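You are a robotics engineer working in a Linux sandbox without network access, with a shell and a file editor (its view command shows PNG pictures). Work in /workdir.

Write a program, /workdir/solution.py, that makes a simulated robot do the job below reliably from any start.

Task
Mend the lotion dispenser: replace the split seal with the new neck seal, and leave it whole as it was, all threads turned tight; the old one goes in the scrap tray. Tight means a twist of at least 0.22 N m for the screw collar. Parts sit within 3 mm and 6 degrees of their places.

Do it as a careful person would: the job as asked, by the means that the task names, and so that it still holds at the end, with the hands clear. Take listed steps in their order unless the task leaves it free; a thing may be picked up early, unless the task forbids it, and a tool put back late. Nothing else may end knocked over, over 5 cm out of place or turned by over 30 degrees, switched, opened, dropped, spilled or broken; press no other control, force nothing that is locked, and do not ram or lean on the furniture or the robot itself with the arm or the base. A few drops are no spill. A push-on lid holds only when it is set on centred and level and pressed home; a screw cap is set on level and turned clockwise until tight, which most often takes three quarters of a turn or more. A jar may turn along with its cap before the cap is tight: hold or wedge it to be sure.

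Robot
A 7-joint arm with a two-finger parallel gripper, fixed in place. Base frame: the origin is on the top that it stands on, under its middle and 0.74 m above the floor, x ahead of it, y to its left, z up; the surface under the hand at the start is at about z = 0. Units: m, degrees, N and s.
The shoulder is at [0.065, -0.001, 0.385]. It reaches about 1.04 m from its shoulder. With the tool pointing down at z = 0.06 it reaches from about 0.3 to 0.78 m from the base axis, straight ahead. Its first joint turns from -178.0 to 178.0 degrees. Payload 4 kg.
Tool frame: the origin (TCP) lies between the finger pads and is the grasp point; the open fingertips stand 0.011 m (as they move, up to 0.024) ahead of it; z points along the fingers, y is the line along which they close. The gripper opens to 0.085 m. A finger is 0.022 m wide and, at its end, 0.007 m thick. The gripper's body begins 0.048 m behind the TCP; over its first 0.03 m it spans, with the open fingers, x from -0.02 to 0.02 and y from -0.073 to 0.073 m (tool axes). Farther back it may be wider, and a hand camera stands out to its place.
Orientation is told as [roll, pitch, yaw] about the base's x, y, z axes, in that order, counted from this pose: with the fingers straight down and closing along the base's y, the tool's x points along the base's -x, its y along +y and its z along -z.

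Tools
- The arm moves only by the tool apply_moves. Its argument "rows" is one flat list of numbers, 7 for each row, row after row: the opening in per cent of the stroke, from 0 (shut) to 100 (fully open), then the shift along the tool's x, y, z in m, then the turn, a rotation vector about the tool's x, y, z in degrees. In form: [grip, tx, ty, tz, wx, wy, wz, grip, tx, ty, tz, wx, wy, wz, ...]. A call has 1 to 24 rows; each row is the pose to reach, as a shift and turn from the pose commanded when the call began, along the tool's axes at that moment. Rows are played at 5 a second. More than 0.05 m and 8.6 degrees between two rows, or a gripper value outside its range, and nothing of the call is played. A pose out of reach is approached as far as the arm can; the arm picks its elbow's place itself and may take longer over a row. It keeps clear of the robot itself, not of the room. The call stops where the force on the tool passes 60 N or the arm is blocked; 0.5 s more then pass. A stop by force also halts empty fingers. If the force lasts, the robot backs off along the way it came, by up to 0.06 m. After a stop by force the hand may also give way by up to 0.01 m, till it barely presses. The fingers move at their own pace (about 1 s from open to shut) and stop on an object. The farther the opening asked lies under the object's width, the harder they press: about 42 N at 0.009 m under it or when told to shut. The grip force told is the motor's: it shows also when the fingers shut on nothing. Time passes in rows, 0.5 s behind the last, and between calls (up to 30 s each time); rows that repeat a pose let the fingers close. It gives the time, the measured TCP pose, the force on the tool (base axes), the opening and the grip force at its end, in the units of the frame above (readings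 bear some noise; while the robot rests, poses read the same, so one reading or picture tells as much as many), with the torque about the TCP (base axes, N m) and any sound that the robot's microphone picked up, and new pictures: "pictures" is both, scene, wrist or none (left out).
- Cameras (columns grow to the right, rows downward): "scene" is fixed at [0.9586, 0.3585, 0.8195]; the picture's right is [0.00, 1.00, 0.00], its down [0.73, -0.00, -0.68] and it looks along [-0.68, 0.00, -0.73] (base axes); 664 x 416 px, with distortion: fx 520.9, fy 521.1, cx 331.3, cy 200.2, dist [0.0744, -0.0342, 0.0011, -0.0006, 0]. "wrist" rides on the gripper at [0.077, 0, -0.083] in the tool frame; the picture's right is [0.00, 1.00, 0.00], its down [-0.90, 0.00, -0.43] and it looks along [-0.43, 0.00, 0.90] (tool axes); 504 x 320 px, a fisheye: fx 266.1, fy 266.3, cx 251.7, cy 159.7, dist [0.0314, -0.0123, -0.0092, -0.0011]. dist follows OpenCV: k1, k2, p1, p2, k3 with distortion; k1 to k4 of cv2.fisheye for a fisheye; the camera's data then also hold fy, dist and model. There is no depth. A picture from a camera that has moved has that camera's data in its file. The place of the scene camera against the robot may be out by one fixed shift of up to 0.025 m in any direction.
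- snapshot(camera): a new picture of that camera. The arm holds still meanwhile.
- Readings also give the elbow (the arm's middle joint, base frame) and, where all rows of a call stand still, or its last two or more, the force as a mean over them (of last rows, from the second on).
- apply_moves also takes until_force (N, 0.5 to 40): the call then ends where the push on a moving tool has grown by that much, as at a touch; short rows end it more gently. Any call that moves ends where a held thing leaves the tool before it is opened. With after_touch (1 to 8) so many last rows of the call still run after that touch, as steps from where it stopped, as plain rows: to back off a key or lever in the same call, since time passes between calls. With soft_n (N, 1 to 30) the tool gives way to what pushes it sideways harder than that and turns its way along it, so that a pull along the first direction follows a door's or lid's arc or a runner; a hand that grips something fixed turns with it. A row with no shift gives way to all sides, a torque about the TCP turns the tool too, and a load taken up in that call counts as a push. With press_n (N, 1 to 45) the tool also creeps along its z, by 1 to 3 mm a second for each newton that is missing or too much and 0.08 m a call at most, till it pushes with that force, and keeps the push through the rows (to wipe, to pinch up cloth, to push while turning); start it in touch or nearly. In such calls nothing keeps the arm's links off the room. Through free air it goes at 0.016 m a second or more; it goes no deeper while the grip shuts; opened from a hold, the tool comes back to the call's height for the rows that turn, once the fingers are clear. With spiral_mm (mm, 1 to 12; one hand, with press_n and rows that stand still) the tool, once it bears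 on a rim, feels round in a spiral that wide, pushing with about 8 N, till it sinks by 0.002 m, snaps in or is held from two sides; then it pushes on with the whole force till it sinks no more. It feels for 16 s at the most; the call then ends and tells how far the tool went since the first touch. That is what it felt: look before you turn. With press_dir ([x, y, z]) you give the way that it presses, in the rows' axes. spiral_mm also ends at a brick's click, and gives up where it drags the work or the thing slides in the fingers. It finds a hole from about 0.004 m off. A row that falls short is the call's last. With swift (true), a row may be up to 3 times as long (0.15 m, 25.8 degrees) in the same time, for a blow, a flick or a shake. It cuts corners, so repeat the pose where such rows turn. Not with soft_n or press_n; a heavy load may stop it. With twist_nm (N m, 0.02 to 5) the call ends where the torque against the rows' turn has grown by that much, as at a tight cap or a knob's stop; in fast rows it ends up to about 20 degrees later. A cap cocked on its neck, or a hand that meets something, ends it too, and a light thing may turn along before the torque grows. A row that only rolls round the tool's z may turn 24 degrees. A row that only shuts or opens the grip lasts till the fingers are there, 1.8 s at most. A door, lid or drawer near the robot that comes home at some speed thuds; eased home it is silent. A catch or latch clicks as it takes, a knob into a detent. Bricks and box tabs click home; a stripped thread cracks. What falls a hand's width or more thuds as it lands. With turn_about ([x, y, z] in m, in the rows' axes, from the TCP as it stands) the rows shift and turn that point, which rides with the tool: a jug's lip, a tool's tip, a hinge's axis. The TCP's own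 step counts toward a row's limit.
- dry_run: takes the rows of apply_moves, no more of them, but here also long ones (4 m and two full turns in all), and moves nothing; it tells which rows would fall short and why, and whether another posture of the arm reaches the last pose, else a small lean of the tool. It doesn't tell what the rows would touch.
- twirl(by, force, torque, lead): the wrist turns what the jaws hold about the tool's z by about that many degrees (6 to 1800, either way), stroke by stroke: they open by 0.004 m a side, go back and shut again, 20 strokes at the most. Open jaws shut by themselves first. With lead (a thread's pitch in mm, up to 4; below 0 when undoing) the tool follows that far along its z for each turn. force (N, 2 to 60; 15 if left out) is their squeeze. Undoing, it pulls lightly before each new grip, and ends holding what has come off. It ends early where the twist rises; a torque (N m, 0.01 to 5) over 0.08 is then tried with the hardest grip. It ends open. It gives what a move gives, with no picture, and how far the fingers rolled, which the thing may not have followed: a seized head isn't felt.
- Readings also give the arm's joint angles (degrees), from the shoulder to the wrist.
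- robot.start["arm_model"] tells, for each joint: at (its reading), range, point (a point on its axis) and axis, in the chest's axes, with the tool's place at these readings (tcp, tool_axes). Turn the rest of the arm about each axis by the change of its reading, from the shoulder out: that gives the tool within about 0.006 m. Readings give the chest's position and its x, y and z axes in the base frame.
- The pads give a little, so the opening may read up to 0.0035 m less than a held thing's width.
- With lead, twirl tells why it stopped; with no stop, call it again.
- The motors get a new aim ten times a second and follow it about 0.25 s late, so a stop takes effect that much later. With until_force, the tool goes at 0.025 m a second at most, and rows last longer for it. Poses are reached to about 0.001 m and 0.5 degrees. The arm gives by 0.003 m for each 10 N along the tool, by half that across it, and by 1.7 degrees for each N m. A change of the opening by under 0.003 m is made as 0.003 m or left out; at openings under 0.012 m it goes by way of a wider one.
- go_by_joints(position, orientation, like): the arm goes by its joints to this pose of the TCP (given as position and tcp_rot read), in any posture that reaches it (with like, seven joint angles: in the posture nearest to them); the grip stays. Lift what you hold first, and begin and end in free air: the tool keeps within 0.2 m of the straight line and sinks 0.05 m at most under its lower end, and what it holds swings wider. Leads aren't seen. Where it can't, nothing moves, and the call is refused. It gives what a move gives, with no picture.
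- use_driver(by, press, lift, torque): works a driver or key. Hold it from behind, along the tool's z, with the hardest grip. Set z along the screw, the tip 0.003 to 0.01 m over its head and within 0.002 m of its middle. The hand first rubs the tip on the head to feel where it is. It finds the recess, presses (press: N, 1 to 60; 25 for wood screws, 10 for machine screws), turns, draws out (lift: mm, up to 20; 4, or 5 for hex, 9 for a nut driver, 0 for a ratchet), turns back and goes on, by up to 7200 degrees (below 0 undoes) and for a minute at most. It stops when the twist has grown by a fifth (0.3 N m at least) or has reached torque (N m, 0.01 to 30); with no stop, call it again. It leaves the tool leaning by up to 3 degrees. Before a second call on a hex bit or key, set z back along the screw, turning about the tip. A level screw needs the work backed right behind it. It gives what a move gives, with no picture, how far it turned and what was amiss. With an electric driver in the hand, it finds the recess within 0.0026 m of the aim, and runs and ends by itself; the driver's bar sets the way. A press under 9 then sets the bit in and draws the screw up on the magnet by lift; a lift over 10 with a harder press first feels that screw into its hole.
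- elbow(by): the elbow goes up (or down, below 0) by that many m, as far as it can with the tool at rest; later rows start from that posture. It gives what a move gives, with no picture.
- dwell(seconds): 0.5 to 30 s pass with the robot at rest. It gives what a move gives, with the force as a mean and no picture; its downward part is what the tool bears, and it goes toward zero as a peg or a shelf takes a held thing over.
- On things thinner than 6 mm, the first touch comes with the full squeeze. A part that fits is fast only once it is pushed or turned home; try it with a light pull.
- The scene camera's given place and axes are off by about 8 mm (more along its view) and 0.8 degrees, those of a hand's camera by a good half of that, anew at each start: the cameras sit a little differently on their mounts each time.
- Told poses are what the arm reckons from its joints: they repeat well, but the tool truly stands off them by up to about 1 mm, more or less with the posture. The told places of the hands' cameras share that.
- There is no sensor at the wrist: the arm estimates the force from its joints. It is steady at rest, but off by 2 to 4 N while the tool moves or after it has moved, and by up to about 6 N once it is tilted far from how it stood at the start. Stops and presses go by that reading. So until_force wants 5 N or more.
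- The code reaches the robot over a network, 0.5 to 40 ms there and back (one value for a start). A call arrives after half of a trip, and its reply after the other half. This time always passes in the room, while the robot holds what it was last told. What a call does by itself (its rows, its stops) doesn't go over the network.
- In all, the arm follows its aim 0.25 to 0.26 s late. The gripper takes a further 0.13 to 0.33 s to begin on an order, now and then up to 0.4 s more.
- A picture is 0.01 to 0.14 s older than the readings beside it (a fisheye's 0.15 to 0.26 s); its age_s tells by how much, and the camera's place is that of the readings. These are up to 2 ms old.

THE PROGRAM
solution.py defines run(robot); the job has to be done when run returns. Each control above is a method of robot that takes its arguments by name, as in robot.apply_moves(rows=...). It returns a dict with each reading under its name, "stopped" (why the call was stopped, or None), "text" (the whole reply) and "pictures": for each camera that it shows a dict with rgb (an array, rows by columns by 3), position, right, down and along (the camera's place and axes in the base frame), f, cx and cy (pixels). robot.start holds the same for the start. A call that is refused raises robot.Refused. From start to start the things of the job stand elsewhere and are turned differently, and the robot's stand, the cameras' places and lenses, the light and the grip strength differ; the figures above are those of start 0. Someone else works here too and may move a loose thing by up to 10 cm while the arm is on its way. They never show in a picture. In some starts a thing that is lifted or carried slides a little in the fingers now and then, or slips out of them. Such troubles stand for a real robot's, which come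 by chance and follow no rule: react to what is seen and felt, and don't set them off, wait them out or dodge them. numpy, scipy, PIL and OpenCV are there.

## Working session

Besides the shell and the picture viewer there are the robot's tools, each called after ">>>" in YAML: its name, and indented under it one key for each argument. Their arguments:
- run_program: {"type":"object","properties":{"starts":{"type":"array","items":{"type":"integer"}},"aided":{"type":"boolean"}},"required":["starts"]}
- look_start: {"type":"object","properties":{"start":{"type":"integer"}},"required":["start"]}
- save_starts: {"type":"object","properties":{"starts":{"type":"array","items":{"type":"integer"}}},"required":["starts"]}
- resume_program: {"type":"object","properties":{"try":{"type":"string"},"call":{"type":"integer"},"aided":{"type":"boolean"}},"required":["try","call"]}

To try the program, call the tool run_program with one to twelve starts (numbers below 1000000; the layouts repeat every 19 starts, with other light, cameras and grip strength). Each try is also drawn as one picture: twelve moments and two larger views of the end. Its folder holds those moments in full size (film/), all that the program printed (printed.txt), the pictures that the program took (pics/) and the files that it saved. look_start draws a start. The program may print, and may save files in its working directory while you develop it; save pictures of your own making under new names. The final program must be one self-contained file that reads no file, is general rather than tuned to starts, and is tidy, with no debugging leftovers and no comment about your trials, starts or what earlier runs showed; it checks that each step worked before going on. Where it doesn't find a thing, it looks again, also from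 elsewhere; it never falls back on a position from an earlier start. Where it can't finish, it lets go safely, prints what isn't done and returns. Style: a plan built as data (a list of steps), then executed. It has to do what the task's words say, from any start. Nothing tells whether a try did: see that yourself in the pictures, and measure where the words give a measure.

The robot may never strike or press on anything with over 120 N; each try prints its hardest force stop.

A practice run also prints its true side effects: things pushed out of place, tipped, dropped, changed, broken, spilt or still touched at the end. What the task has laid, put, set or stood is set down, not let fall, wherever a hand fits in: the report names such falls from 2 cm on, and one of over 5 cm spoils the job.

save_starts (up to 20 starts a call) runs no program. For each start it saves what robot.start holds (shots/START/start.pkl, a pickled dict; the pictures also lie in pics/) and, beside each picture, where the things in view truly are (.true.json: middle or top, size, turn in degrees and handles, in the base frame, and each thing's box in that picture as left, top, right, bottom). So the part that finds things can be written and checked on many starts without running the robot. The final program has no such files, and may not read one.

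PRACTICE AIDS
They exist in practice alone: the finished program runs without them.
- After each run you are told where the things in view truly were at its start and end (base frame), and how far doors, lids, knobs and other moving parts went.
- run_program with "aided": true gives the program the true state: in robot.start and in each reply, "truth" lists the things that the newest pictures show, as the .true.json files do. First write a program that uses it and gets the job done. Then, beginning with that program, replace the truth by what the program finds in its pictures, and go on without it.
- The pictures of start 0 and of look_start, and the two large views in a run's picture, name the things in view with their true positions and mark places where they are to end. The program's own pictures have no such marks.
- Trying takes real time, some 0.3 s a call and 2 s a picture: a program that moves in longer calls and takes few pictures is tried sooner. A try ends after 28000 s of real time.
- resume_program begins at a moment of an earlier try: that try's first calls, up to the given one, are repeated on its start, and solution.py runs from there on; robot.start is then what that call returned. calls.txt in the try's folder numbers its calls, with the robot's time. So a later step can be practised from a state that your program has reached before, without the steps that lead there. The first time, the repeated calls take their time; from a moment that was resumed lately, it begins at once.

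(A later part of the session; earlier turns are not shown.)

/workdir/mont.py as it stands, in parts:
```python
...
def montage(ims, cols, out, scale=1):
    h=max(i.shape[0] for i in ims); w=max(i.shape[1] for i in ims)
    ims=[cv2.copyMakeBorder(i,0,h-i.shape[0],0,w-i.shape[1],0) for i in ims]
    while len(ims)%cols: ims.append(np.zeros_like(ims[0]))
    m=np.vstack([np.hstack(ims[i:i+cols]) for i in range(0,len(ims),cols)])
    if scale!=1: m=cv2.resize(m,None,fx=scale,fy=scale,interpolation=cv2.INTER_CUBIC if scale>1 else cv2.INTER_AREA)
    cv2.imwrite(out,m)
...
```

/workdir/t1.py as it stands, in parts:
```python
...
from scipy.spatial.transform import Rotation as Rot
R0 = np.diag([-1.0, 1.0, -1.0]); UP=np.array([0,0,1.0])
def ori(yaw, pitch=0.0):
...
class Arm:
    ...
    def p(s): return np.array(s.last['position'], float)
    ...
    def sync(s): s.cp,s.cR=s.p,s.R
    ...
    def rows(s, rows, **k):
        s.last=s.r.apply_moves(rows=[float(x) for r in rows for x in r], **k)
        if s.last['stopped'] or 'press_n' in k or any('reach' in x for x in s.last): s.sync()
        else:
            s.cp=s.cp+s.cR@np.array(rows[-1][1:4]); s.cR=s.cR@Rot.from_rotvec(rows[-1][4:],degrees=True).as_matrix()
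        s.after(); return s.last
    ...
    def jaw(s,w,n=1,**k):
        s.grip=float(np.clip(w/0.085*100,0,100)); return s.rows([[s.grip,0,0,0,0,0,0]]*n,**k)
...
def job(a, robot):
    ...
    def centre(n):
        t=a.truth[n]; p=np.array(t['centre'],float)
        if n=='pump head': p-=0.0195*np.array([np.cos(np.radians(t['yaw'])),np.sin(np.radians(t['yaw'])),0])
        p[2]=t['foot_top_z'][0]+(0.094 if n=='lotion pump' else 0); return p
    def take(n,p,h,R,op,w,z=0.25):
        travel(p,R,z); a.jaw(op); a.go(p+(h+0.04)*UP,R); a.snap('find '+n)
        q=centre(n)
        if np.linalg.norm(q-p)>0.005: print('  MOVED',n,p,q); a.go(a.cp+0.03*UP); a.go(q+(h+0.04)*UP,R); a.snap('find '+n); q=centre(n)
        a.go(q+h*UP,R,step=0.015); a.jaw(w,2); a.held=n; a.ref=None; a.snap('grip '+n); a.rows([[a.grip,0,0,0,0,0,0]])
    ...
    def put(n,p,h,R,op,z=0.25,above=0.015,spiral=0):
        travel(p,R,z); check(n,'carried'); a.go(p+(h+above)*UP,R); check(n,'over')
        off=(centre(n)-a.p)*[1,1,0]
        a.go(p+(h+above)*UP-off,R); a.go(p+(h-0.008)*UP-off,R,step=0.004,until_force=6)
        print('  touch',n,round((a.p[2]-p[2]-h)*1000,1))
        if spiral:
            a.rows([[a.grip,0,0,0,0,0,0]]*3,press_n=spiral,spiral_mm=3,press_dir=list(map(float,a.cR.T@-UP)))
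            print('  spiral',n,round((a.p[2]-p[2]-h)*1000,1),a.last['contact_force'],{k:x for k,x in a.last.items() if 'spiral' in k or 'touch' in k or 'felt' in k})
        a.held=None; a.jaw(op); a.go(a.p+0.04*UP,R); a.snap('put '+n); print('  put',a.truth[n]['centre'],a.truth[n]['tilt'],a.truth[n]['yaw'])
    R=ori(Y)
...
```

>>> run_program:
  starts: [8]
  aided: true

```text
start 8: the program ran to its end; ended at 384 s after 193 calls; force stops 0; side effects: none; picture: runs/015_start8/film.png
truly, at the start (base frame, m): neck seal middle [0.543, -0.022, 0.008], turned -74.0 degrees; lotion pump middle [0.4, 0.11, 0.12], turned 0.0 degrees; screw collar middle [0.4, 0.11, 0.135], turned 0.0 degrees; pump head middle [0.42, 0.11, 0.189], turned 0.0 degrees; scrap top [0.669, 0.127, 0.004], turned -176.0 degrees; bulk lotion bottle middle [0.4, 0.11, 0.069], turned 0.0 degrees; dispenser leaflet middle [0.718, 0.364, 0.133], turned 3.0 degrees
truly, at the end (base frame, m): lotion pump middle [0.4, 0.11, 0.119], turned 13.0 degrees; screw collar middle [0.399, 0.11, 0.135], turned 133.0 degrees; pump head middle [0.419, 0.107, 0.194], turned -8.0 degrees; split seal middle [0.669, 0.127, 0.012], turned 12.0 degrees; scrap top [0.67, 0.127, 0.004], turned -176.0 degrees; bulk lotion bottle middle [0.399, 0.11, 0.069], turned 1.0 degrees; scrap tray middle [0.67, 0.127, 0.011], turned -176.0 degrees
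head
    HOLD 26.3 pump head [20.   0.2 14.9] tilt 0 z 0.204 w 0.026 36.5
    28.2   {'heard': 'pop'} [0.4006, 0.1099, 0.2293] [-1.1, 0.7, -1.5] 0.026
    CHANGE 29.0 pump head [20.  -0.5 17.2] tilt 7 z 0.2503 w 0.026 10.6
    CHANGE 36.2 pump head [20.8 -0.3 17.5] tilt 5 z 0.0275 w 0.026 37.0
  touch pump head 1.5
  put [0.397, -0.05, 0.011] 0 0.0
collar
    106.8 twirl it has come off its thread and is still held {} [0.3998, 0.11, 0.1626] [-1.7, 1.8, -1.1] 0.056
    HOLD 106.8 screw collar [-0.2 -0.1 15.6] tilt 1 z 0.1626 w 0.056 36.5
-780.0 5 [-0.3, 0.2, 60.0] 36.5
  touch screw collar 1.1
  put [0.31, -0.109, 0.014] 0 -179.0
pump -10
    HOLD 135.2 lotion pump [ 9.4 -0.  55.3] tilt 0 z 0.1761 w 0.022 36.9
  touch lotion pump 0.0
  put [0.24, 0.111, 0.079] 0 11.0
old
    HOLD 159.8 split seal [-0.1 -0.7 21.7] tilt 0 z 0.1567 w 0.0408 3.6
    CHANGE 172.3 split seal [ 0.1 -0.2 15.7] tilt 0 z 0.0297 w 0.0408 4.2
  touch split seal -3.8
  put [0.669, 0.127, 0.012] 0 12.0
new
    HOLD 183.7 neck seal [ 0.4 -0.3 21.8] tilt 0 z 0.0298 w 0.0416 3.8
  touch neck seal -0.2
  put [0.4, 0.11, 0.135] 0 -75.0
pump back
    HOLD 202.2 lotion pump [ 9.8  0.1 54.7] tilt 0 z 0.1346 w 0.0216 36.5
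  touch lotion pump -0.6
  spiral lotion pump -0.5 [-3.3, 7.6, 6.9] {'the tool went since the first touch': [-0.0001, -0.0015, -0.0001]}
  put [0.4, 0.108, 0.12] 0 12.0
collar back
    HOLD 247.0 screw collar [-0.   0.7 14.9] tilt 0 z 0.0289 w 0.056 35.9
  touch screw collar -0.4
  spiral screw collar -0.5 [-1.0, 2.9, 6.3] {'the tool went since the first touch': [0.0003, 0.0006, -0.0002]}
  put [0.4, 0.109, 0.141] 0 180.0
    351.2 twirl the twist at the wrist rose to the torque asked for {} [0.3998, 0.1092, 0.1521] [-2.1, 1.9, 0.2] 0.0704
760.0 7
   [0.4, 0.109, 0.135] 0.0
head back
    HOLD 362.7 pump head [19.8 -0.  15. ] tilt 0 z 0.026 w 0.026 37.0
    CHANGE 368.0 pump head [20.   2.4 14.5] tilt 2 z 0.2235 w 0.0256 36.8
  touch pump head 6.6
    380.9  stopped in row 3: it sank and bears again, or is held from two sides;  {} [0.399, 0.1104, 0.2081] [-1.6, -0.4, 0.1] 0.0256
  spiral pump head 4.1 [-1.6, -0.4, 0.1] {'the tool went since the first touch': [-0.0007, 0.0015, -0.0008]}
  put [0.419, 0.107, 0.194] 0 -8.0
```

```bash
cd /workdir; python3 - <<'EOF'
s=open('t1.py').read()
s=s.replace("R0 = np.diag","_f=open('dev.txt','w')\ndef print(*a): _f.write(' '.join(map(str,a))+'\\n'); _f.flush()\nR0 = np.diag",1)
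s=s.replace("        a.held=None; a.jaw(op)","""        if n=='pump head':
            for i in range(14):
                a.rows([[a.grip,*(a.cR.T@-UP*0.002),0,0,0]]*2)
                if 'snap' in a.last.get('heard',''): break
            print('  pressed',round((a.p[2]-p[2]-h)*1000,1),a.last['contact_force']); a.sync()
        a.held=None; a.jaw(op)""")
s=s.replace("if spiral:","if spiral and a.p[2]-p[2]-h>0.003:")
open('t1.py','w').write(s)
EOF
cp t1.py solution.py
```

```text
(no output)
```

>>> run_program:
  starts: [0,1,2,3,5,6,7,9,12,13]
  aided: true

```text
start 0: the program ran to its end; ended at 359 s after 219 calls; force stops 1, the hardest at 62 N; side effects: none; picture: runs/016_start0/film.png
truly, at the start (base frame, m): neck seal middle [0.49, 0.397, 0.008], turned -154.0 degrees; lotion pump middle [0.311, 0.325, 0.12], turned 45.0 degrees; screw collar middle [0.311, 0.325, 0.135], turned 45.0 degrees; pump head middle [0.325, 0.339, 0.189], turned 45.0 degrees; scrap top [0.538, 0.505, 0.004], turned 62.0 degrees; dispenser leaflet middle [0.289, 0.618, 0.133], turned 39.0 degrees; bulk lotion bottle middle [0.311, 0.325, 0.069], turned 45.0 degrees
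truly, at the end (base frame, m): lotion pump middle [0.312, 0.325, 0.119], turned 45.0 degrees; screw collar middle [0.312, 0.325, 0.135], turned 177.0 degrees; pump head middle [0.326, 0.339, 0.189], turned 45.0 degrees; split seal middle [0.539, 0.505, 0.012], turned 47.0 degrees; scrap top [0.538, 0.505, 0.004], turned 62.0 degrees; bulk lotion bottle middle [0.312, 0.325, 0.069], turned 46.0 degrees; dispenser leaflet middle [0.289, 0.618, 0.133], turned 39.0 degrees; scrap tray middle [0.538, 0.505, 0.011], turned 62.0 degrees

start 1: the program ran to its end; ended at 153 s after 81 calls; force stops 1, the hardest at 61 N; side effects: none; picture: runs/016_start1/film.png
truly, at the start (base frame, m): neck seal middle [0.588, 0.044, 0.008], turned 134.0 degrees; lotion pump middle [0.5, 0.16, 0.12], turned 0.0 degrees; screw collar middle [0.5, 0.16, 0.135], turned 0.0 degrees; pump head middle [0.52, 0.16, 0.189], turned 0.0 degrees; scrap top [0.749, 0.117, 0.004], turned 9.0 degrees; bulk lotion bottle middle [0.5, 0.16, 0.069], turned 0.0 degrees
truly, at the end (base frame, m): neck seal middle [0.588, 0.044, 0.008], turned 134.0 degrees; lotion pump middle [0.212, 0.168, 0.017], turned 16.0 degrees; screw collar middle [0.41, -0.06, 0.014], turned -175.0 degrees; pump head middle [0.5, 0.0, 0.011], turned 0.0 degrees; split seal middle [0.499, 0.159, 0.135], turned 0.0 degrees; scrap top [0.749, 0.117, 0.004], turned 9.0 degrees; bulk lotion bottle middle [0.499, 0.16, 0.069], turned 0.0 degrees

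start 2: the program ran to its end; ended at 31 s after 22 calls; force stops 0; side effects: none; picture: runs/016_start2/film.png
truly, at the start (base frame, m): neck seal middle [0.523, 0.449, 0.008], turned 7.0 degrees; lotion pump middle [0.382, 0.396, 0.12], turned 45.0 degrees; screw collar middle [0.382, 0.396, 0.135], turned 45.0 degrees; pump head middle [0.396, 0.41, 0.189], turned 45.0 degrees; scrap top [0.534, 0.631, 0.004], turned 34.0 degrees
truly, at the end (base frame, m): neck seal middle [0.523, 0.449, 0.008], turned 7.0 degrees; lotion pump middle [0.381, 0.396, 0.12], turned 45.0 degrees; screw collar middle [0.381, 0.396, 0.135], turned 45.0 degrees; pump head middle [0.609, 0.342, 0.031], turned 120.0 degrees; scrap top [0.534, 0.631, 0.004], turned 34.0 degrees; bulk lotion bottle middle [0.381, 0.396, 0.069], turned 45.0 degrees; scrap tray middle [0.534, 0.631, 0.011], turned 34.0 degrees

start 3: the program ran to its end; ended at 376 s after 219 calls; force stops 1, the hardest at 60 N; side effects: none; picture: runs/016_start3/film.png
truly, at the start (base frame, m): neck seal middle [0.5, 0.387, 0.008], turned -167.0 degrees; lotion pump middle [0.311, 0.396, 0.12], turned 45.0 degrees; screw collar middle [0.311, 0.396, 0.135], turned 45.0 degrees; pump head middle [0.325, 0.41, 0.189], turned 45.0 degrees; scrap top [0.407, 0.55, 0.004], turned 60.0 degrees; bulk lotion bottle middle [0.311, 0.396, 0.069], turned 45.0 degrees
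truly, at the end (base frame, m): lotion pump middle [0.311, 0.397, 0.119], turned 47.0 degrees; screw collar middle [0.311, 0.397, 0.135], turned -180.0 degrees; pump head middle [0.325, 0.411, 0.189], turned 46.0 degrees; split seal middle [0.408, 0.55, 0.012], turned 58.0 degrees; scrap top [0.407, 0.55, 0.004], turned 60.0 degrees; bulk lotion bottle middle [0.311, 0.397, 0.069], turned 47.0 degrees; scrap tray middle [0.407, 0.55, 0.011], turned 60.0 degrees; dispenser leaflet middle [0.351, 0.788, 0.133], turned 38.0 degrees

start 5: the program ran to its end; ended at 378 s after 219 calls; force stops 0; side effects: none; picture: runs/016_start5/film.png
truly, at the start (base frame, m): neck seal middle [0.329, 0.662, 0.008], turned 50.0 degrees; lotion pump middle [0.24, 0.467, 0.12], turned 45.0 degrees; screw collar middle [0.24, 0.467, 0.135], turned 45.0 degrees; pump head middle [0.254, 0.481, 0.189], turned 45.0 degrees; scrap top [0.494, 0.578, 0.004], turned 42.0 degrees; bulk lotion bottle middle [0.24, 0.467, 0.069], turned 45.0 degrees
truly, at the end (base frame, m): lotion pump middle [0.24, 0.467, 0.119], turned 53.0 degrees; screw collar middle [0.24, 0.467, 0.135], turned 165.0 degrees; pump head middle [0.251, 0.484, 0.189], turned 57.0 degrees; split seal middle [0.494, 0.578, 0.012], turned 54.0 degrees; scrap top [0.494, 0.578, 0.004], turned 42.0 degrees; bulk lotion bottle middle [0.24, 0.467, 0.069], turned 47.0 degrees; scrap tray middle [0.494, 0.578, 0.011], turned 42.0 degrees; dispenser leaflet middle [0.202, 0.821, 0.133], turned 49.0 degrees

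start 6: the program ran to its end; ended at 359 s after 219 calls; force stops 1, the hardest at 62 N; side effects: none; picture: runs/016_start6/film.png
truly, at the start (base frame, m): neck seal middle [0.577, -0.072, 0.008], turned 110.0 degrees; lotion pump middle [0.45, 0.01, 0.12], turned 0.0 degrees; screw collar middle [0.45, 0.01, 0.135], turned 0.0 degrees; pump head middle [0.47, 0.01, 0.189], turned 0.0 degrees; scrap top [0.677, -0.061, 0.004], turned 98.0 degrees; bulk lotion bottle middle [0.45, 0.01, 0.069], turned 0.0 degrees; scrap tray middle [0.677, -0.061, 0.011], turned 98.0 degrees
truly, at the end (base frame, m): lotion pump middle [0.45, 0.008, 0.119], turned 0.0 degrees; screw collar middle [0.451, 0.009, 0.135], turned 126.0 degrees; pump head middle [0.469, 0.013, 0.189], turned 14.0 degrees; split seal middle [0.676, -0.061, 0.012], turned -6.0 degrees; scrap top [0.677, -0.061, 0.004], turned 98.0 degrees; bulk lotion bottle middle [0.451, 0.009, 0.069], turned 0.0 degrees; scrap tray middle [0.677, -0.061, 0.011], turned 98.0 degrees; dispenser leaflet middle [0.716, 0.263, 0.133], turned -4.0 degrees

start 7: the program ran to its end; ended at 363 s after 219 calls; force stops 1, the hardest at 63 N; side effects: none; picture: runs/016_start7/film.png
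truly, at the start (base frame, m): neck seal middle [0.577, -0.088, 0.008], turned 32.0 degrees; lotion pump middle [0.45, 0.06, 0.12], turned 0.0 degrees; screw collar middle [0.45, 0.06, 0.135], turned 0.0 degrees; pump head middle [0.47, 0.06, 0.189], turned 0.0 degrees; scrap top [0.682, 0.072, 0.004], turned -44.0 degrees; bulk lotion bottle middle [0.45, 0.06, 0.069], turned 0.0 degrees
truly, at the end (base frame, m): lotion pump middle [0.451, 0.06, 0.119], turned 1.0 degrees; screw collar middle [0.45, 0.059, 0.135], turned 133.0 degrees; pump head middle [0.471, 0.06, 0.189], turned 0.0 degrees; split seal middle [0.682, 0.072, 0.012], turned 7.0 degrees; scrap top [0.683, 0.072, 0.004], turned -44.0 degrees; bulk lotion bottle middle [0.45, 0.059, 0.069], turned 1.0 degrees; scrap tray middle [0.683, 0.072, 0.011], turned -44.0 degrees; dispenser leaflet middle [0.638, 0.348, 0.133], turned 1.0 degrees

start 9: the program ran to its end; ended at 369 s after 209 calls; force stops 0; side effects: none; picture: runs/016_start9/film.png
truly, at the start (base frame, m): neck seal middle [0.285, 0.628, 0.008], turned -98.0 degrees; lotion pump middle [0.17, 0.537, 0.12], turned 45.0 degrees; screw collar middle [0.17, 0.537, 0.135], turned 45.0 degrees; pump head middle [0.184, 0.551, 0.189], turned 45.0 degrees; scrap top [0.428, 0.663, 0.004], turned 71.0 degrees; bulk lotion bottle middle [0.17, 0.537, 0.069], turned 45.0 degrees
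truly, at the end (base frame, m): lotion pump middle [0.17, 0.538, 0.119], turned 46.0 degrees; screw collar middle [0.171, 0.537, 0.135], turned 175.0 degrees; pump head middle [0.184, 0.552, 0.189], turned 45.0 degrees; split seal middle [0.428, 0.663, 0.012], turned 61.0 degrees; scrap top [0.426, 0.661, 0.004], turned 71.0 degrees; bulk lotion bottle middle [0.171, 0.537, 0.069], turned 46.0 degrees; scrap tray middle [0.426, 0.661, 0.011], turned 71.0 degrees

start 12: the program ran to its end; ended at 374 s after 208 calls; force stops 0; side effects: none; picture: runs/016_start12/film.png
truly, at the start (base frame, m): neck seal middle [0.457, 0.565, 0.008], turned -15.0 degrees; lotion pump middle [0.24, 0.537, 0.12], turned 45.0 degrees; screw collar middle [0.24, 0.537, 0.135], turned 45.0 degrees; pump head middle [0.254, 0.551, 0.189], turned 45.0 degrees; scrap top [0.367, 0.662, 0.004], turned 37.0 degrees
truly, at the end (base frame, m): lotion pump middle [0.24, 0.538, 0.119], turned 47.0 degrees; screw collar middle [0.24, 0.538, 0.135], turned 180.0 degrees; pump head middle [0.254, 0.551, 0.189], turned 45.0 degrees; split seal middle [0.366, 0.662, 0.012], turned 66.0 degrees; scrap top [0.367, 0.662, 0.004], turned 37.0 degrees; bulk lotion bottle middle [0.24, 0.538, 0.069], turned 46.0 degrees; scrap tray middle [0.367, 0.662, 0.011], turned 37.0 degrees; dispenser leaflet middle [0.224, 0.819, 0.133], turned 53.0 degrees

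start 13: the program ran to its end; ended at 360 s after 222 calls; force stops 0; side effects: none; picture: runs/016_start13/film.png
truly, at the start (base frame, m): neck seal middle [0.504, -0.105, 0.008], turned 111.0 degrees; lotion pump middle [0.45, 0.01, 0.12], turned 0.0 degrees; screw collar middle [0.45, 0.01, 0.135], turned 0.0 degrees; pump head middle [0.47, 0.01, 0.189], turned 0.0 degrees; scrap top [0.606, 0.025, 0.004], turned 77.0 degrees; bulk lotion bottle middle [0.45, 0.01, 0.069], turned 0.0 degrees; dispenser leaflet middle [0.749, 0.223, 0.133], turned 1.0 degrees
truly, at the end (base frame, m): lotion pump middle [0.451, 0.009, 0.119], turned 1.0 degrees; screw collar middle [0.45, 0.009, 0.135], turned 133.0 degrees; pump head middle [0.47, 0.009, 0.189], turned 1.0 degrees; split seal middle [0.605, 0.024, 0.012], turned 1.0 degrees; scrap top [0.606, 0.025, 0.004], turned 77.0 degrees; bulk lotion bottle middle [0.45, 0.009, 0.069], turned 1.0 degrees; scrap tray middle [0.606, 0.025, 0.011], turned 77.0 degrees; dispenser leaflet middle [0.749, 0.223, 0.133], turned 1.0 degrees
```

```bash
cd /workdir; for d in runs/016*; do echo "== $d"; grep -v -E "HOLD|^  put|twirl|'pop'|^[a-z -]*[0-9]*$" $d/dev.txt | grep -v -E "touch [a-z ]* -?[01]\.[0-9]$" | cut -c1-170; done
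```

```text
== runs/016_start0
    CHANGE 40.3 pump head [19.5  0.3 13. ] tilt 0 z 0.0239 w 0.026 42.1
    45.9  stopped in row 2: the force on the tool passed its limit at 62 N (the  {} [0.4111, 0.1986, 0.0241] [0.6, -1.1, -1.3] 0.026
  pressed -1.9 [0.6, -1.1, -1.3]
-760.0 5 [-0.3, -0.1, 84.9] 41.0
    CHANGE 168.8 split seal [-0.9  0.  21.8] tilt 4 z 0.1858 w 0.0408 3.6
    CHANGE 172.0 split seal [-0.4  0.6 22.3] tilt 6 z 0.1993 w 0.0408 4.2
    CHANGE 179.7 split seal [-1.1 -0.6 18.8] tilt 0 z 0.0328 w 0.0408 3.5
    CHANGE 197.9 neck seal [-0.1 -0.5 20.7] tilt 0 z 0.1567 w 0.0412 3.5
762.0 7
   [0.311, 0.325, 0.135] 46.0
  touch pump head 8.5
    341.8  stopped in row 3: it sank and bears again, or is held from two sides;  {'heard': 'snap'} [0.3119, 0.325, 0.2033] [0.1, -0.6, 0.2] 0.026
  spiral pump head -0.7 [0.1, -0.6, 0.2] {'the tool went since the first touch': [0.0, 0.0001, -0.0084]}
    CHANGE 349.2 pump head [19.1  0.1 12.9] tilt 0 z 0.2018 w 0.026 42.0
    CHANGE 351.0 pump head [18.3  0.   8.9] tilt 0 z 0.1978 w 0.026 41.3
    CHANGE 351.9 pump head [18.  -0.1  7.2] tilt 0 z 0.1961 w 0.026 41.7
    CHANGE 352.9 pump head [17.6  0.1  5.6] tilt 0 z 0.1945 w 0.0256 41.2
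    CHANGE 353.8 pump head [17.2 -0.1  3.9] tilt 0 z 0.1927 w 0.0256 41.5
    CHANGE 354.7 pump head [17.  -0.   2.2] tilt 0 z 0.1911 w 0.0256 41.7
  pressed -12.9 [-2.2, -4.8, 30.7]
== runs/016_start1
    CHANGE 40.7 pump head [18.4  0.1 12.8] tilt 0 z 0.0238 w 0.0259 31.2
    48.1  stopped in row 2: the force on the tool passed its limit at 61 N (the  {} [0.4814, 0.0002, 0.0238] [0.3, -0.7, 1.7] 0.0259
  pressed -2.2 [0.3, -0.7, 1.7]
-770.0 5 [0.2, 0.4, 50.1] 30.3
    152.3  stopped in row 5: the held thing left the tool; the commanded pose is  {'heard': 'thud'} [0.3398, 0.1592, 0.2996] [0.0, -0.6, 0.4] 0.0
    CHANGE 152.3 lotion pump [-118.2   -9.3  249.4] tilt 59 z 0.2996 w 0.0 21.0
    CHANGE 153.0 lotion pump [-127.9   -7.9  282.6] tilt 79 z 0.2996 w 0.0 25.3
  LOST lotion pump {'name': 'lotion pump', 'centre': [0.212, 0.168, 0.017], 'size': [0.043, 0.043, 0.141], 'yaw': 16.0, 'tilt': 79, 'foot_top_z': [-0.019, 0.052]}
  at {'name': 'lotion pump', 'centre': [0.212, 0.168, 0.017], 'size': [0.043, 0.043, 0.141], 'yaw': 16.0, 'tilt': 79, 'foot_top_z': [-0.019, 0.052]}
== runs/016_start12
    CHANGE 40.9 pump head [20.2 -1.7 13.7] tilt 0 z 0.0246 w 0.026 35.1
  pressed -2.5 [-6.3, -13.6, 51.9]
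-761.0 6 [0.2, -0.3, 85.3] 34.1
  touch screw collar 2.4
    178.2  stopped in row 2: the held thing left the tool; the commanded pose is  {} [0.24, 0.5367, 0.157] [1.6, -0.3, 1.3] 0.0405
    CHANGE 182.9 split seal [ 1.1 -0.8 21.3] tilt 8 z 0.199 w 0.0405 4.6
    CHANGE 190.7 split seal [ 1.2 -1.  17.9] tilt 0 z 0.0315 w 0.0405 3.9
  touch split seal -2.0
    CHANGE 210.2 neck seal [-1.9 -0.3 19.9] tilt 0 z 0.1549 w 0.0412 3.2
755.0 7
   [0.241, 0.538, 0.135] 45.0
  touch pump head 7.0
  spiral pump head 4.2 [5.9, -6.5, 11.2] {'the tool went since the first touch': [-0.0019, 0.0017, -0.0012]}
    369.9   {'heard': 'snap'} [0.2398, 0.5387, 0.2038] [5.2, -7.2, 12.8] 0.026
  pressed -0.2 [5.2, -7.2, 12.8]
== runs/016_start13
    CHANGE 39.9 pump head [18.8  0.9 12.9] tilt 0 z 0.0238 w 0.0261 37.6
  pressed -2.5 [-12.1, 4.4, 57.6]
-760.0 5 [0.1, -0.1, 40.1] 36.6
    CHANGE 125.9 screw collar [-1.8  0.4 16.4] tilt 0 z 0.2504 w 0.0562 36.8
    168.9  stopped in row 2: the held thing left the tool; the commanded pose is  {} [0.4493, 0.0095, 0.1561] [-1.0, 0.3, 0.7] 0.041
    170.0  stopped in row 1: the held thing left the tool; the commanded pose is  {} [0.4492, 0.0098, 0.1564] [-2.0, 1.0, 1.6] 0.0433
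    CHANGE 181.0 split seal [ 0.3  0.9 16.5] tilt 0 z 0.0315 w 0.0406 4.1
  touch split seal -2.0
  MOVED neck seal [ 0.504 -0.105  0.   ] [ 0.512 -0.141  0.   ]
    CHANGE 202.0 neck seal [-0.8  0.4 19.7] tilt 0 z 0.1557 w 0.041 2.8
767.0 7
   [0.45, 0.009, 0.135] 1.0
  touch pump head 9.8
    343.2  stopped in row 3: it sank and bears again, or is held from two sides;  {'heard': 'snap'} [0.4502, 0.0098, 0.203] [-0.2, -1.1, 0.5] 0.0261
  spiral pump head -1.0 [-0.2, -1.1, 0.5] {'the tool went since the first touch': [-0.0001, 0.0003, -0.0086]}
    CHANGE 348.6 pump head [19.   0.7 12.2] tilt 0 z 0.201 w 0.0261 37.5
    CHANGE 349.5 pump head [18.5  1.  10.4] tilt 0 z 0.1992 w 0.0261 37.3
    CHANGE 350.4 pump head [18.3  0.6  8.2] tilt 0 z 0.1969 w 0.0261 37.8
    CHANGE 351.3 pump head [17.7  0.8  6.1] tilt 0 z 0.1948 w 0.0257 37.3
    CHANGE 352.2 pump head [17.4  0.9  4. ] tilt 0 z 0.1927 w 0.0257 37.2
    CHANGE 354.0 pump head [17.   0.9  0.5] tilt 0 z 0.1892 w 0.0257 37.5
    CHANGE 354.9 pump head [17.   0.8 -1.4] tilt 0 z 0.1873 w 0.0257 38.2
    CHANGE 355.8 pump head [16.9  0.8 -3.2] tilt 0 z 0.1855 w 0.0257 37.6
  pressed -18.5 [-1.9, -0.2, 22.1]
== runs/016_start2
    CHANGE 29.5 pump head [19.5 -0.2 15.8] tilt 4 z 0.2508 w 0.0259 9.4
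    CHANGE 31.0 pump head [  1.1  -1.5 127.3] tilt 103 z 0.2503 w 0.0248 1.0
    31.4  stopped in row 1: the held thing left the tool; the commanded pose is  {'heard': 'thud'} [0.4809, 0.2692, 0.2503] [-1.5, 0.9, 0.0] 0.0
    CHANGE 31.4 pump head [139.4  37.8 220.9] tilt 113 z 0.2503 w 0.0 14.9
  LOST pump head {'name': 'pump head', 'centre': [0.606, 0.34, 0.029], 'size': [0.065, 0.026, 0.022], 'yaw': 108.0, 'tilt': 113, 'foot_top_z': [-0.001, 0.058]}
  at {'name': 'pump head', 'centre': [0.609, 0.342, 0.031], 'size': [0.065, 0.026, 0.022], 'yaw': 120.0, 'tilt': 118, 'foot_top_z': [-0.005, 0.067]}
== runs/016_start3
    CHANGE 39.6 pump head [18.7  0.6 12.9] tilt 0 z 0.0239 w 0.0261 32.4
    47.0  stopped in row 2: the force on the tool passed its limit at 60 N (the  {} [0.4103, 0.2702, 0.0239] [-0.7, 0.2, 3.5] 0.0261
  pressed -2.1 [-0.7, 0.2, 3.5]
-760.0 5 [-0.8, -0.1, 85.1] 31.5
    CHANGE 125.1 screw collar [-1.1 -0.4 15.2] tilt 1 z 0.2492 w 0.056 31.6
    CHANGE 130.4 screw collar [-1.   1.2 15.7] tilt 1 z 0.0437 w 0.056 31.3
    CHANGE 180.7 split seal [ 0.1  1.  16.7] tilt 0 z 0.0307 w 0.0412 3.3
  touch split seal -2.8
    192.4  stopped in row 1: the held thing left the tool; the commanded pose is  {} [0.4994, 0.3863, 0.0289] [-0.6, 1.7, 1.6] 0.0412
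753.0 7
   [0.311, 0.396, 0.135] 44.0
  touch pump head 6.9
    358.8  stopped in row 3: it sank and bears again, or is held from two sides;  {'heard': 'snap'} [0.3097, 0.3969, 0.2038] [-0.6, -0.1, 0.4] 0.0261
  spiral pump head -0.2 [-0.6, -0.1, 0.4] {'the tool went since the first touch': [-0.0002, 0.0012, -0.0056]}
    CHANGE 365.2 pump head [19.8  0.8 12.3] tilt 1 z 0.2013 w 0.0261 31.6
    CHANGE 366.1 pump head [19.3  0.5 10.4] tilt 0 z 0.1995 w 0.0261 31.7
    CHANGE 367.1 pump head [18.9  0.5  8.4] tilt 1 z 0.1975 w 0.0261 31.8
    CHANGE 368.9 pump head [18.4  0.9  5.3] tilt 1 z 0.1943 w 0.0255 31.6
    CHANGE 369.8 pump head [18.   0.6  3.5] tilt 1 z 0.1925 w 0.0255 31.5
    CHANGE 370.7 pump head [18.2  0.9  1.4] tilt 1 z 0.1904 w 0.0255 32.0
    CHANGE 371.7 pump head [17.7  0.9 -0.3] tilt 1 z 0.1887 w 0.0255 31.8
  pressed -15.3 [-1.9, -1.8, 22.7]
== runs/016_start5
    CHANGE 28.2 pump head [20.  -2.  15.1] tilt 2 z 0.25 w 0.0257 28.8
    CHANGE 35.5 pump head [19.3 -1.3 13.9] tilt 0 z 0.0249 w 0.0257 28.4
  pressed -2.2 [-8.1, -11.3, 58.4]
-770.0 5 [-0.4, 0.1, 95.0] 28.1
    CHANGE 177.0 split seal [ 0.4 -0.3 22.1] tilt 7 z 0.2009 w 0.0413 3.4
    CHANGE 185.1 split seal [ 0.3 -0.  18.7] tilt 0 z 0.0325 w 0.0413 3.6
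    CHANGE 204.6 neck seal [-2.1  0.3 20. ] tilt 0 z 0.1561 w 0.0409 3.4
759.0 7
   [0.24, 0.467, 0.135] 46.0
  touch pump head 7.5
    361.2  stopped in row 3: it sank and bears again, or is held from two sides;  {'heard': 'snap'} [0.24, 0.4682, 0.2038] [0.0, 0.0, 0.9] 0.0257
  spiral pump head -0.2 [0.0, 0.0, 0.9] {'the tool went since the first touch': [0.0003, 0.0006, -0.0062]}
    CHANGE 367.7 pump head [19.3 -2.9 12.5] tilt 0 z 0.2019 w 0.0257 28.9
    CHANGE 368.6 pump head [18.4 -3.6 10.9] tilt 0 z 0.2002 w 0.0257 28.5
    CHANGE 370.4 pump head [17.7 -3.4  8.6] tilt 0 z 0.1979 w 0.0257 28.6
    CHANGE 371.4 pump head [17.1 -3.6  5.5] tilt 0 z 0.1948 w 0.0251 28.2
    CHANGE 373.2 pump head [16.6 -3.5  2.3] tilt 0 z 0.1916 w 0.0251 28.6
  pressed -12.4 [0.7, -6.0, 29.4]
== runs/016_start6
    CHANGE 27.8 pump head [18.1 -3.3 15.3] tilt 2 z 0.2502 w 0.0256 31.1
    CHANGE 36.7 pump head [18.8 -4.5 14.3] tilt 0 z 0.0253 w 0.0256 30.8
    47.5  stopped in row 2: the force on the tool passed its limit at 62 N (the  {} [0.4311, -0.1502, 0.0239] [0.5, -0.3, 2.5] 0.0252
  pressed -2.1 [0.5, -0.3, 2.5]
-760.0 5 [0.0, 0.2, 39.6] 30.5
    CHANGE 200.4 neck seal [ 0.4  0.3 20.2] tilt 0 z 0.1552 w 0.0412 3.3
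761.0 7
   [0.45, 0.009, 0.135] 0.0
  touch pump head 10.7
    342.1  stopped in row 3: it sank and bears again, or is held from two sides;  {'heard': 'snap'} [0.4508, 0.0083, 0.2037] [0.4, -1.1, 2.1] 0.0252
  spiral pump head -0.3 [0.4, -1.1, 2.1] {'the tool went since the first touch': [-0.0002, -0.0001, -0.0083]}
    CHANGE 347.6 pump head [17.5 -4.8 13.4] tilt 0 z 0.2023 w 0.0252 31.3
    CHANGE 348.5 pump head [17.  -4.9 11.2] tilt 0 z 0.2001 w 0.0252 30.7
    CHANGE 350.3 pump head [16.5 -4.7  7.8] tilt 0 z 0.1966 w 0.0252 30.6
    CHANGE 352.1 pump head [15.8 -5.   3.6] tilt 0 z 0.1924 w 0.0252 30.8
    CHANGE 353.9 pump head [15.4 -4.6  0.4] tilt 0 z 0.1892 w 0.0252 31.0
  pressed -15.0 [-2.7, -0.3, 29.7]
== runs/016_start7
    CHANGE 43.0 pump head [18.2  0.  12.4] tilt 0 z 0.0234 w 0.026 43.4
    48.4  stopped in row 2: the force on the tool passed its limit at 63 N (the  {} [0.4322, -0.1001, 0.0235] [-1.1, -1.8, 1.2] 0.026
  pressed -2.5 [-1.1, -1.8, 1.2]
-770.0 5 [0.4, -0.2, 50.0] 42.4
    CHANGE 183.8 split seal [ 0.3 -0.1 19. ] tilt 0 z 0.033 w 0.04 4.4
    CHANGE 203.0 neck seal [-1.   0.4 19.7] tilt 0 z 0.1557 w 0.0407 3.2
763.0 7
   [0.45, 0.059, 0.135] 1.0
  touch pump head 9.4
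    346.0  stopped in row 3: it sank and bears again, or is held from two sides;  {'heard': 'snap'} [0.4506, 0.0597, 0.2043] [-0.3, -1.2, 1.1] 0.026
  spiral pump head 0.3 [-0.3, -1.2, 1.1] {'the tool went since the first touch': [-0.0001, 0.0, -0.0084]}
    CHANGE 353.3 pump head [19.5 -0.4 13.2] tilt 0 z 0.202 w 0.026 43.9
    CHANGE 354.2 pump head [19.  -0.1 11.6] tilt 0 z 0.2004 w 0.026 43.9
    CHANGE 355.1 pump head [18.9 -0.2  9.7] tilt 0 z 0.1984 w 0.026 43.2
    CHANGE 356.1 pump head [18.4 -0.3  7.9] tilt 0 z 0.1966 w 0.026 43.7
    CHANGE 357.0 pump head [17.8 -0.2  6. ] tilt 0 z 0.1947 w 0.0255 43.6
    CHANGE 357.9 pump head [17.6 -0.2  3.8] tilt 0 z 0.1925 w 0.0255 43.7
    CHANGE 358.8 pump head [17.4 -0.3  2.1] tilt 0 z 0.1908 w 0.0255 44.1
  pressed -13.2 [-6.1, -2.2, 32.3]
== runs/016_start9
    CHANGE 41.5 pump head [18.9  0.  13. ] tilt 0 z 0.024 w 0.0259 42.6
  pressed -2.1 [-4.4, -14.6, 57.2]
-770.0 5 [0.3, 0.1, 94.7] 42.0
    CHANGE 176.7 split seal [-0.3 -0.5 22. ] tilt 13 z 0.1995 w 0.0403 3.5
    CHANGE 184.2 split seal [-0.2 -0.2 21. ] tilt 0 z 0.0325 w 0.0409 3.8
    CHANGE 203.0 neck seal [ 0.  -0.9 19.9] tilt 0 z 0.1559 w 0.0413 2.2
764.0 7
   [0.17, 0.538, 0.135] 45.0
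  touch pump head 7.1
  spiral pump head 4.2 [-0.8, 2.2, 8.4] {'the tool went since the first touch': [0.0005, -0.0007, -0.0014]}
    365.1   {'heard': 'snap'} [0.1707, 0.5374, 0.2037] [0.4, 1.0, 13.2] 0.0259
  pressed -0.3 [0.4, 1.0, 13.2]
```

```bash
cd /workdir
python3 -c "
import pickle,cv2
from mont import montage
ims=[]
for r in ('016_start1','016_start2'):
    L=pickle.load(open(f'runs/{r}/log.pkl','rb'))
    ims+= [L[-2]['pic']['rgb'][:,:,::-1], cv2.resize(L[-1]['pic']['rgb'][150:400,150:544,::-1],(504,320))]
montage(ims,2,'v/m.png')
"
```

```text
(no output)
```

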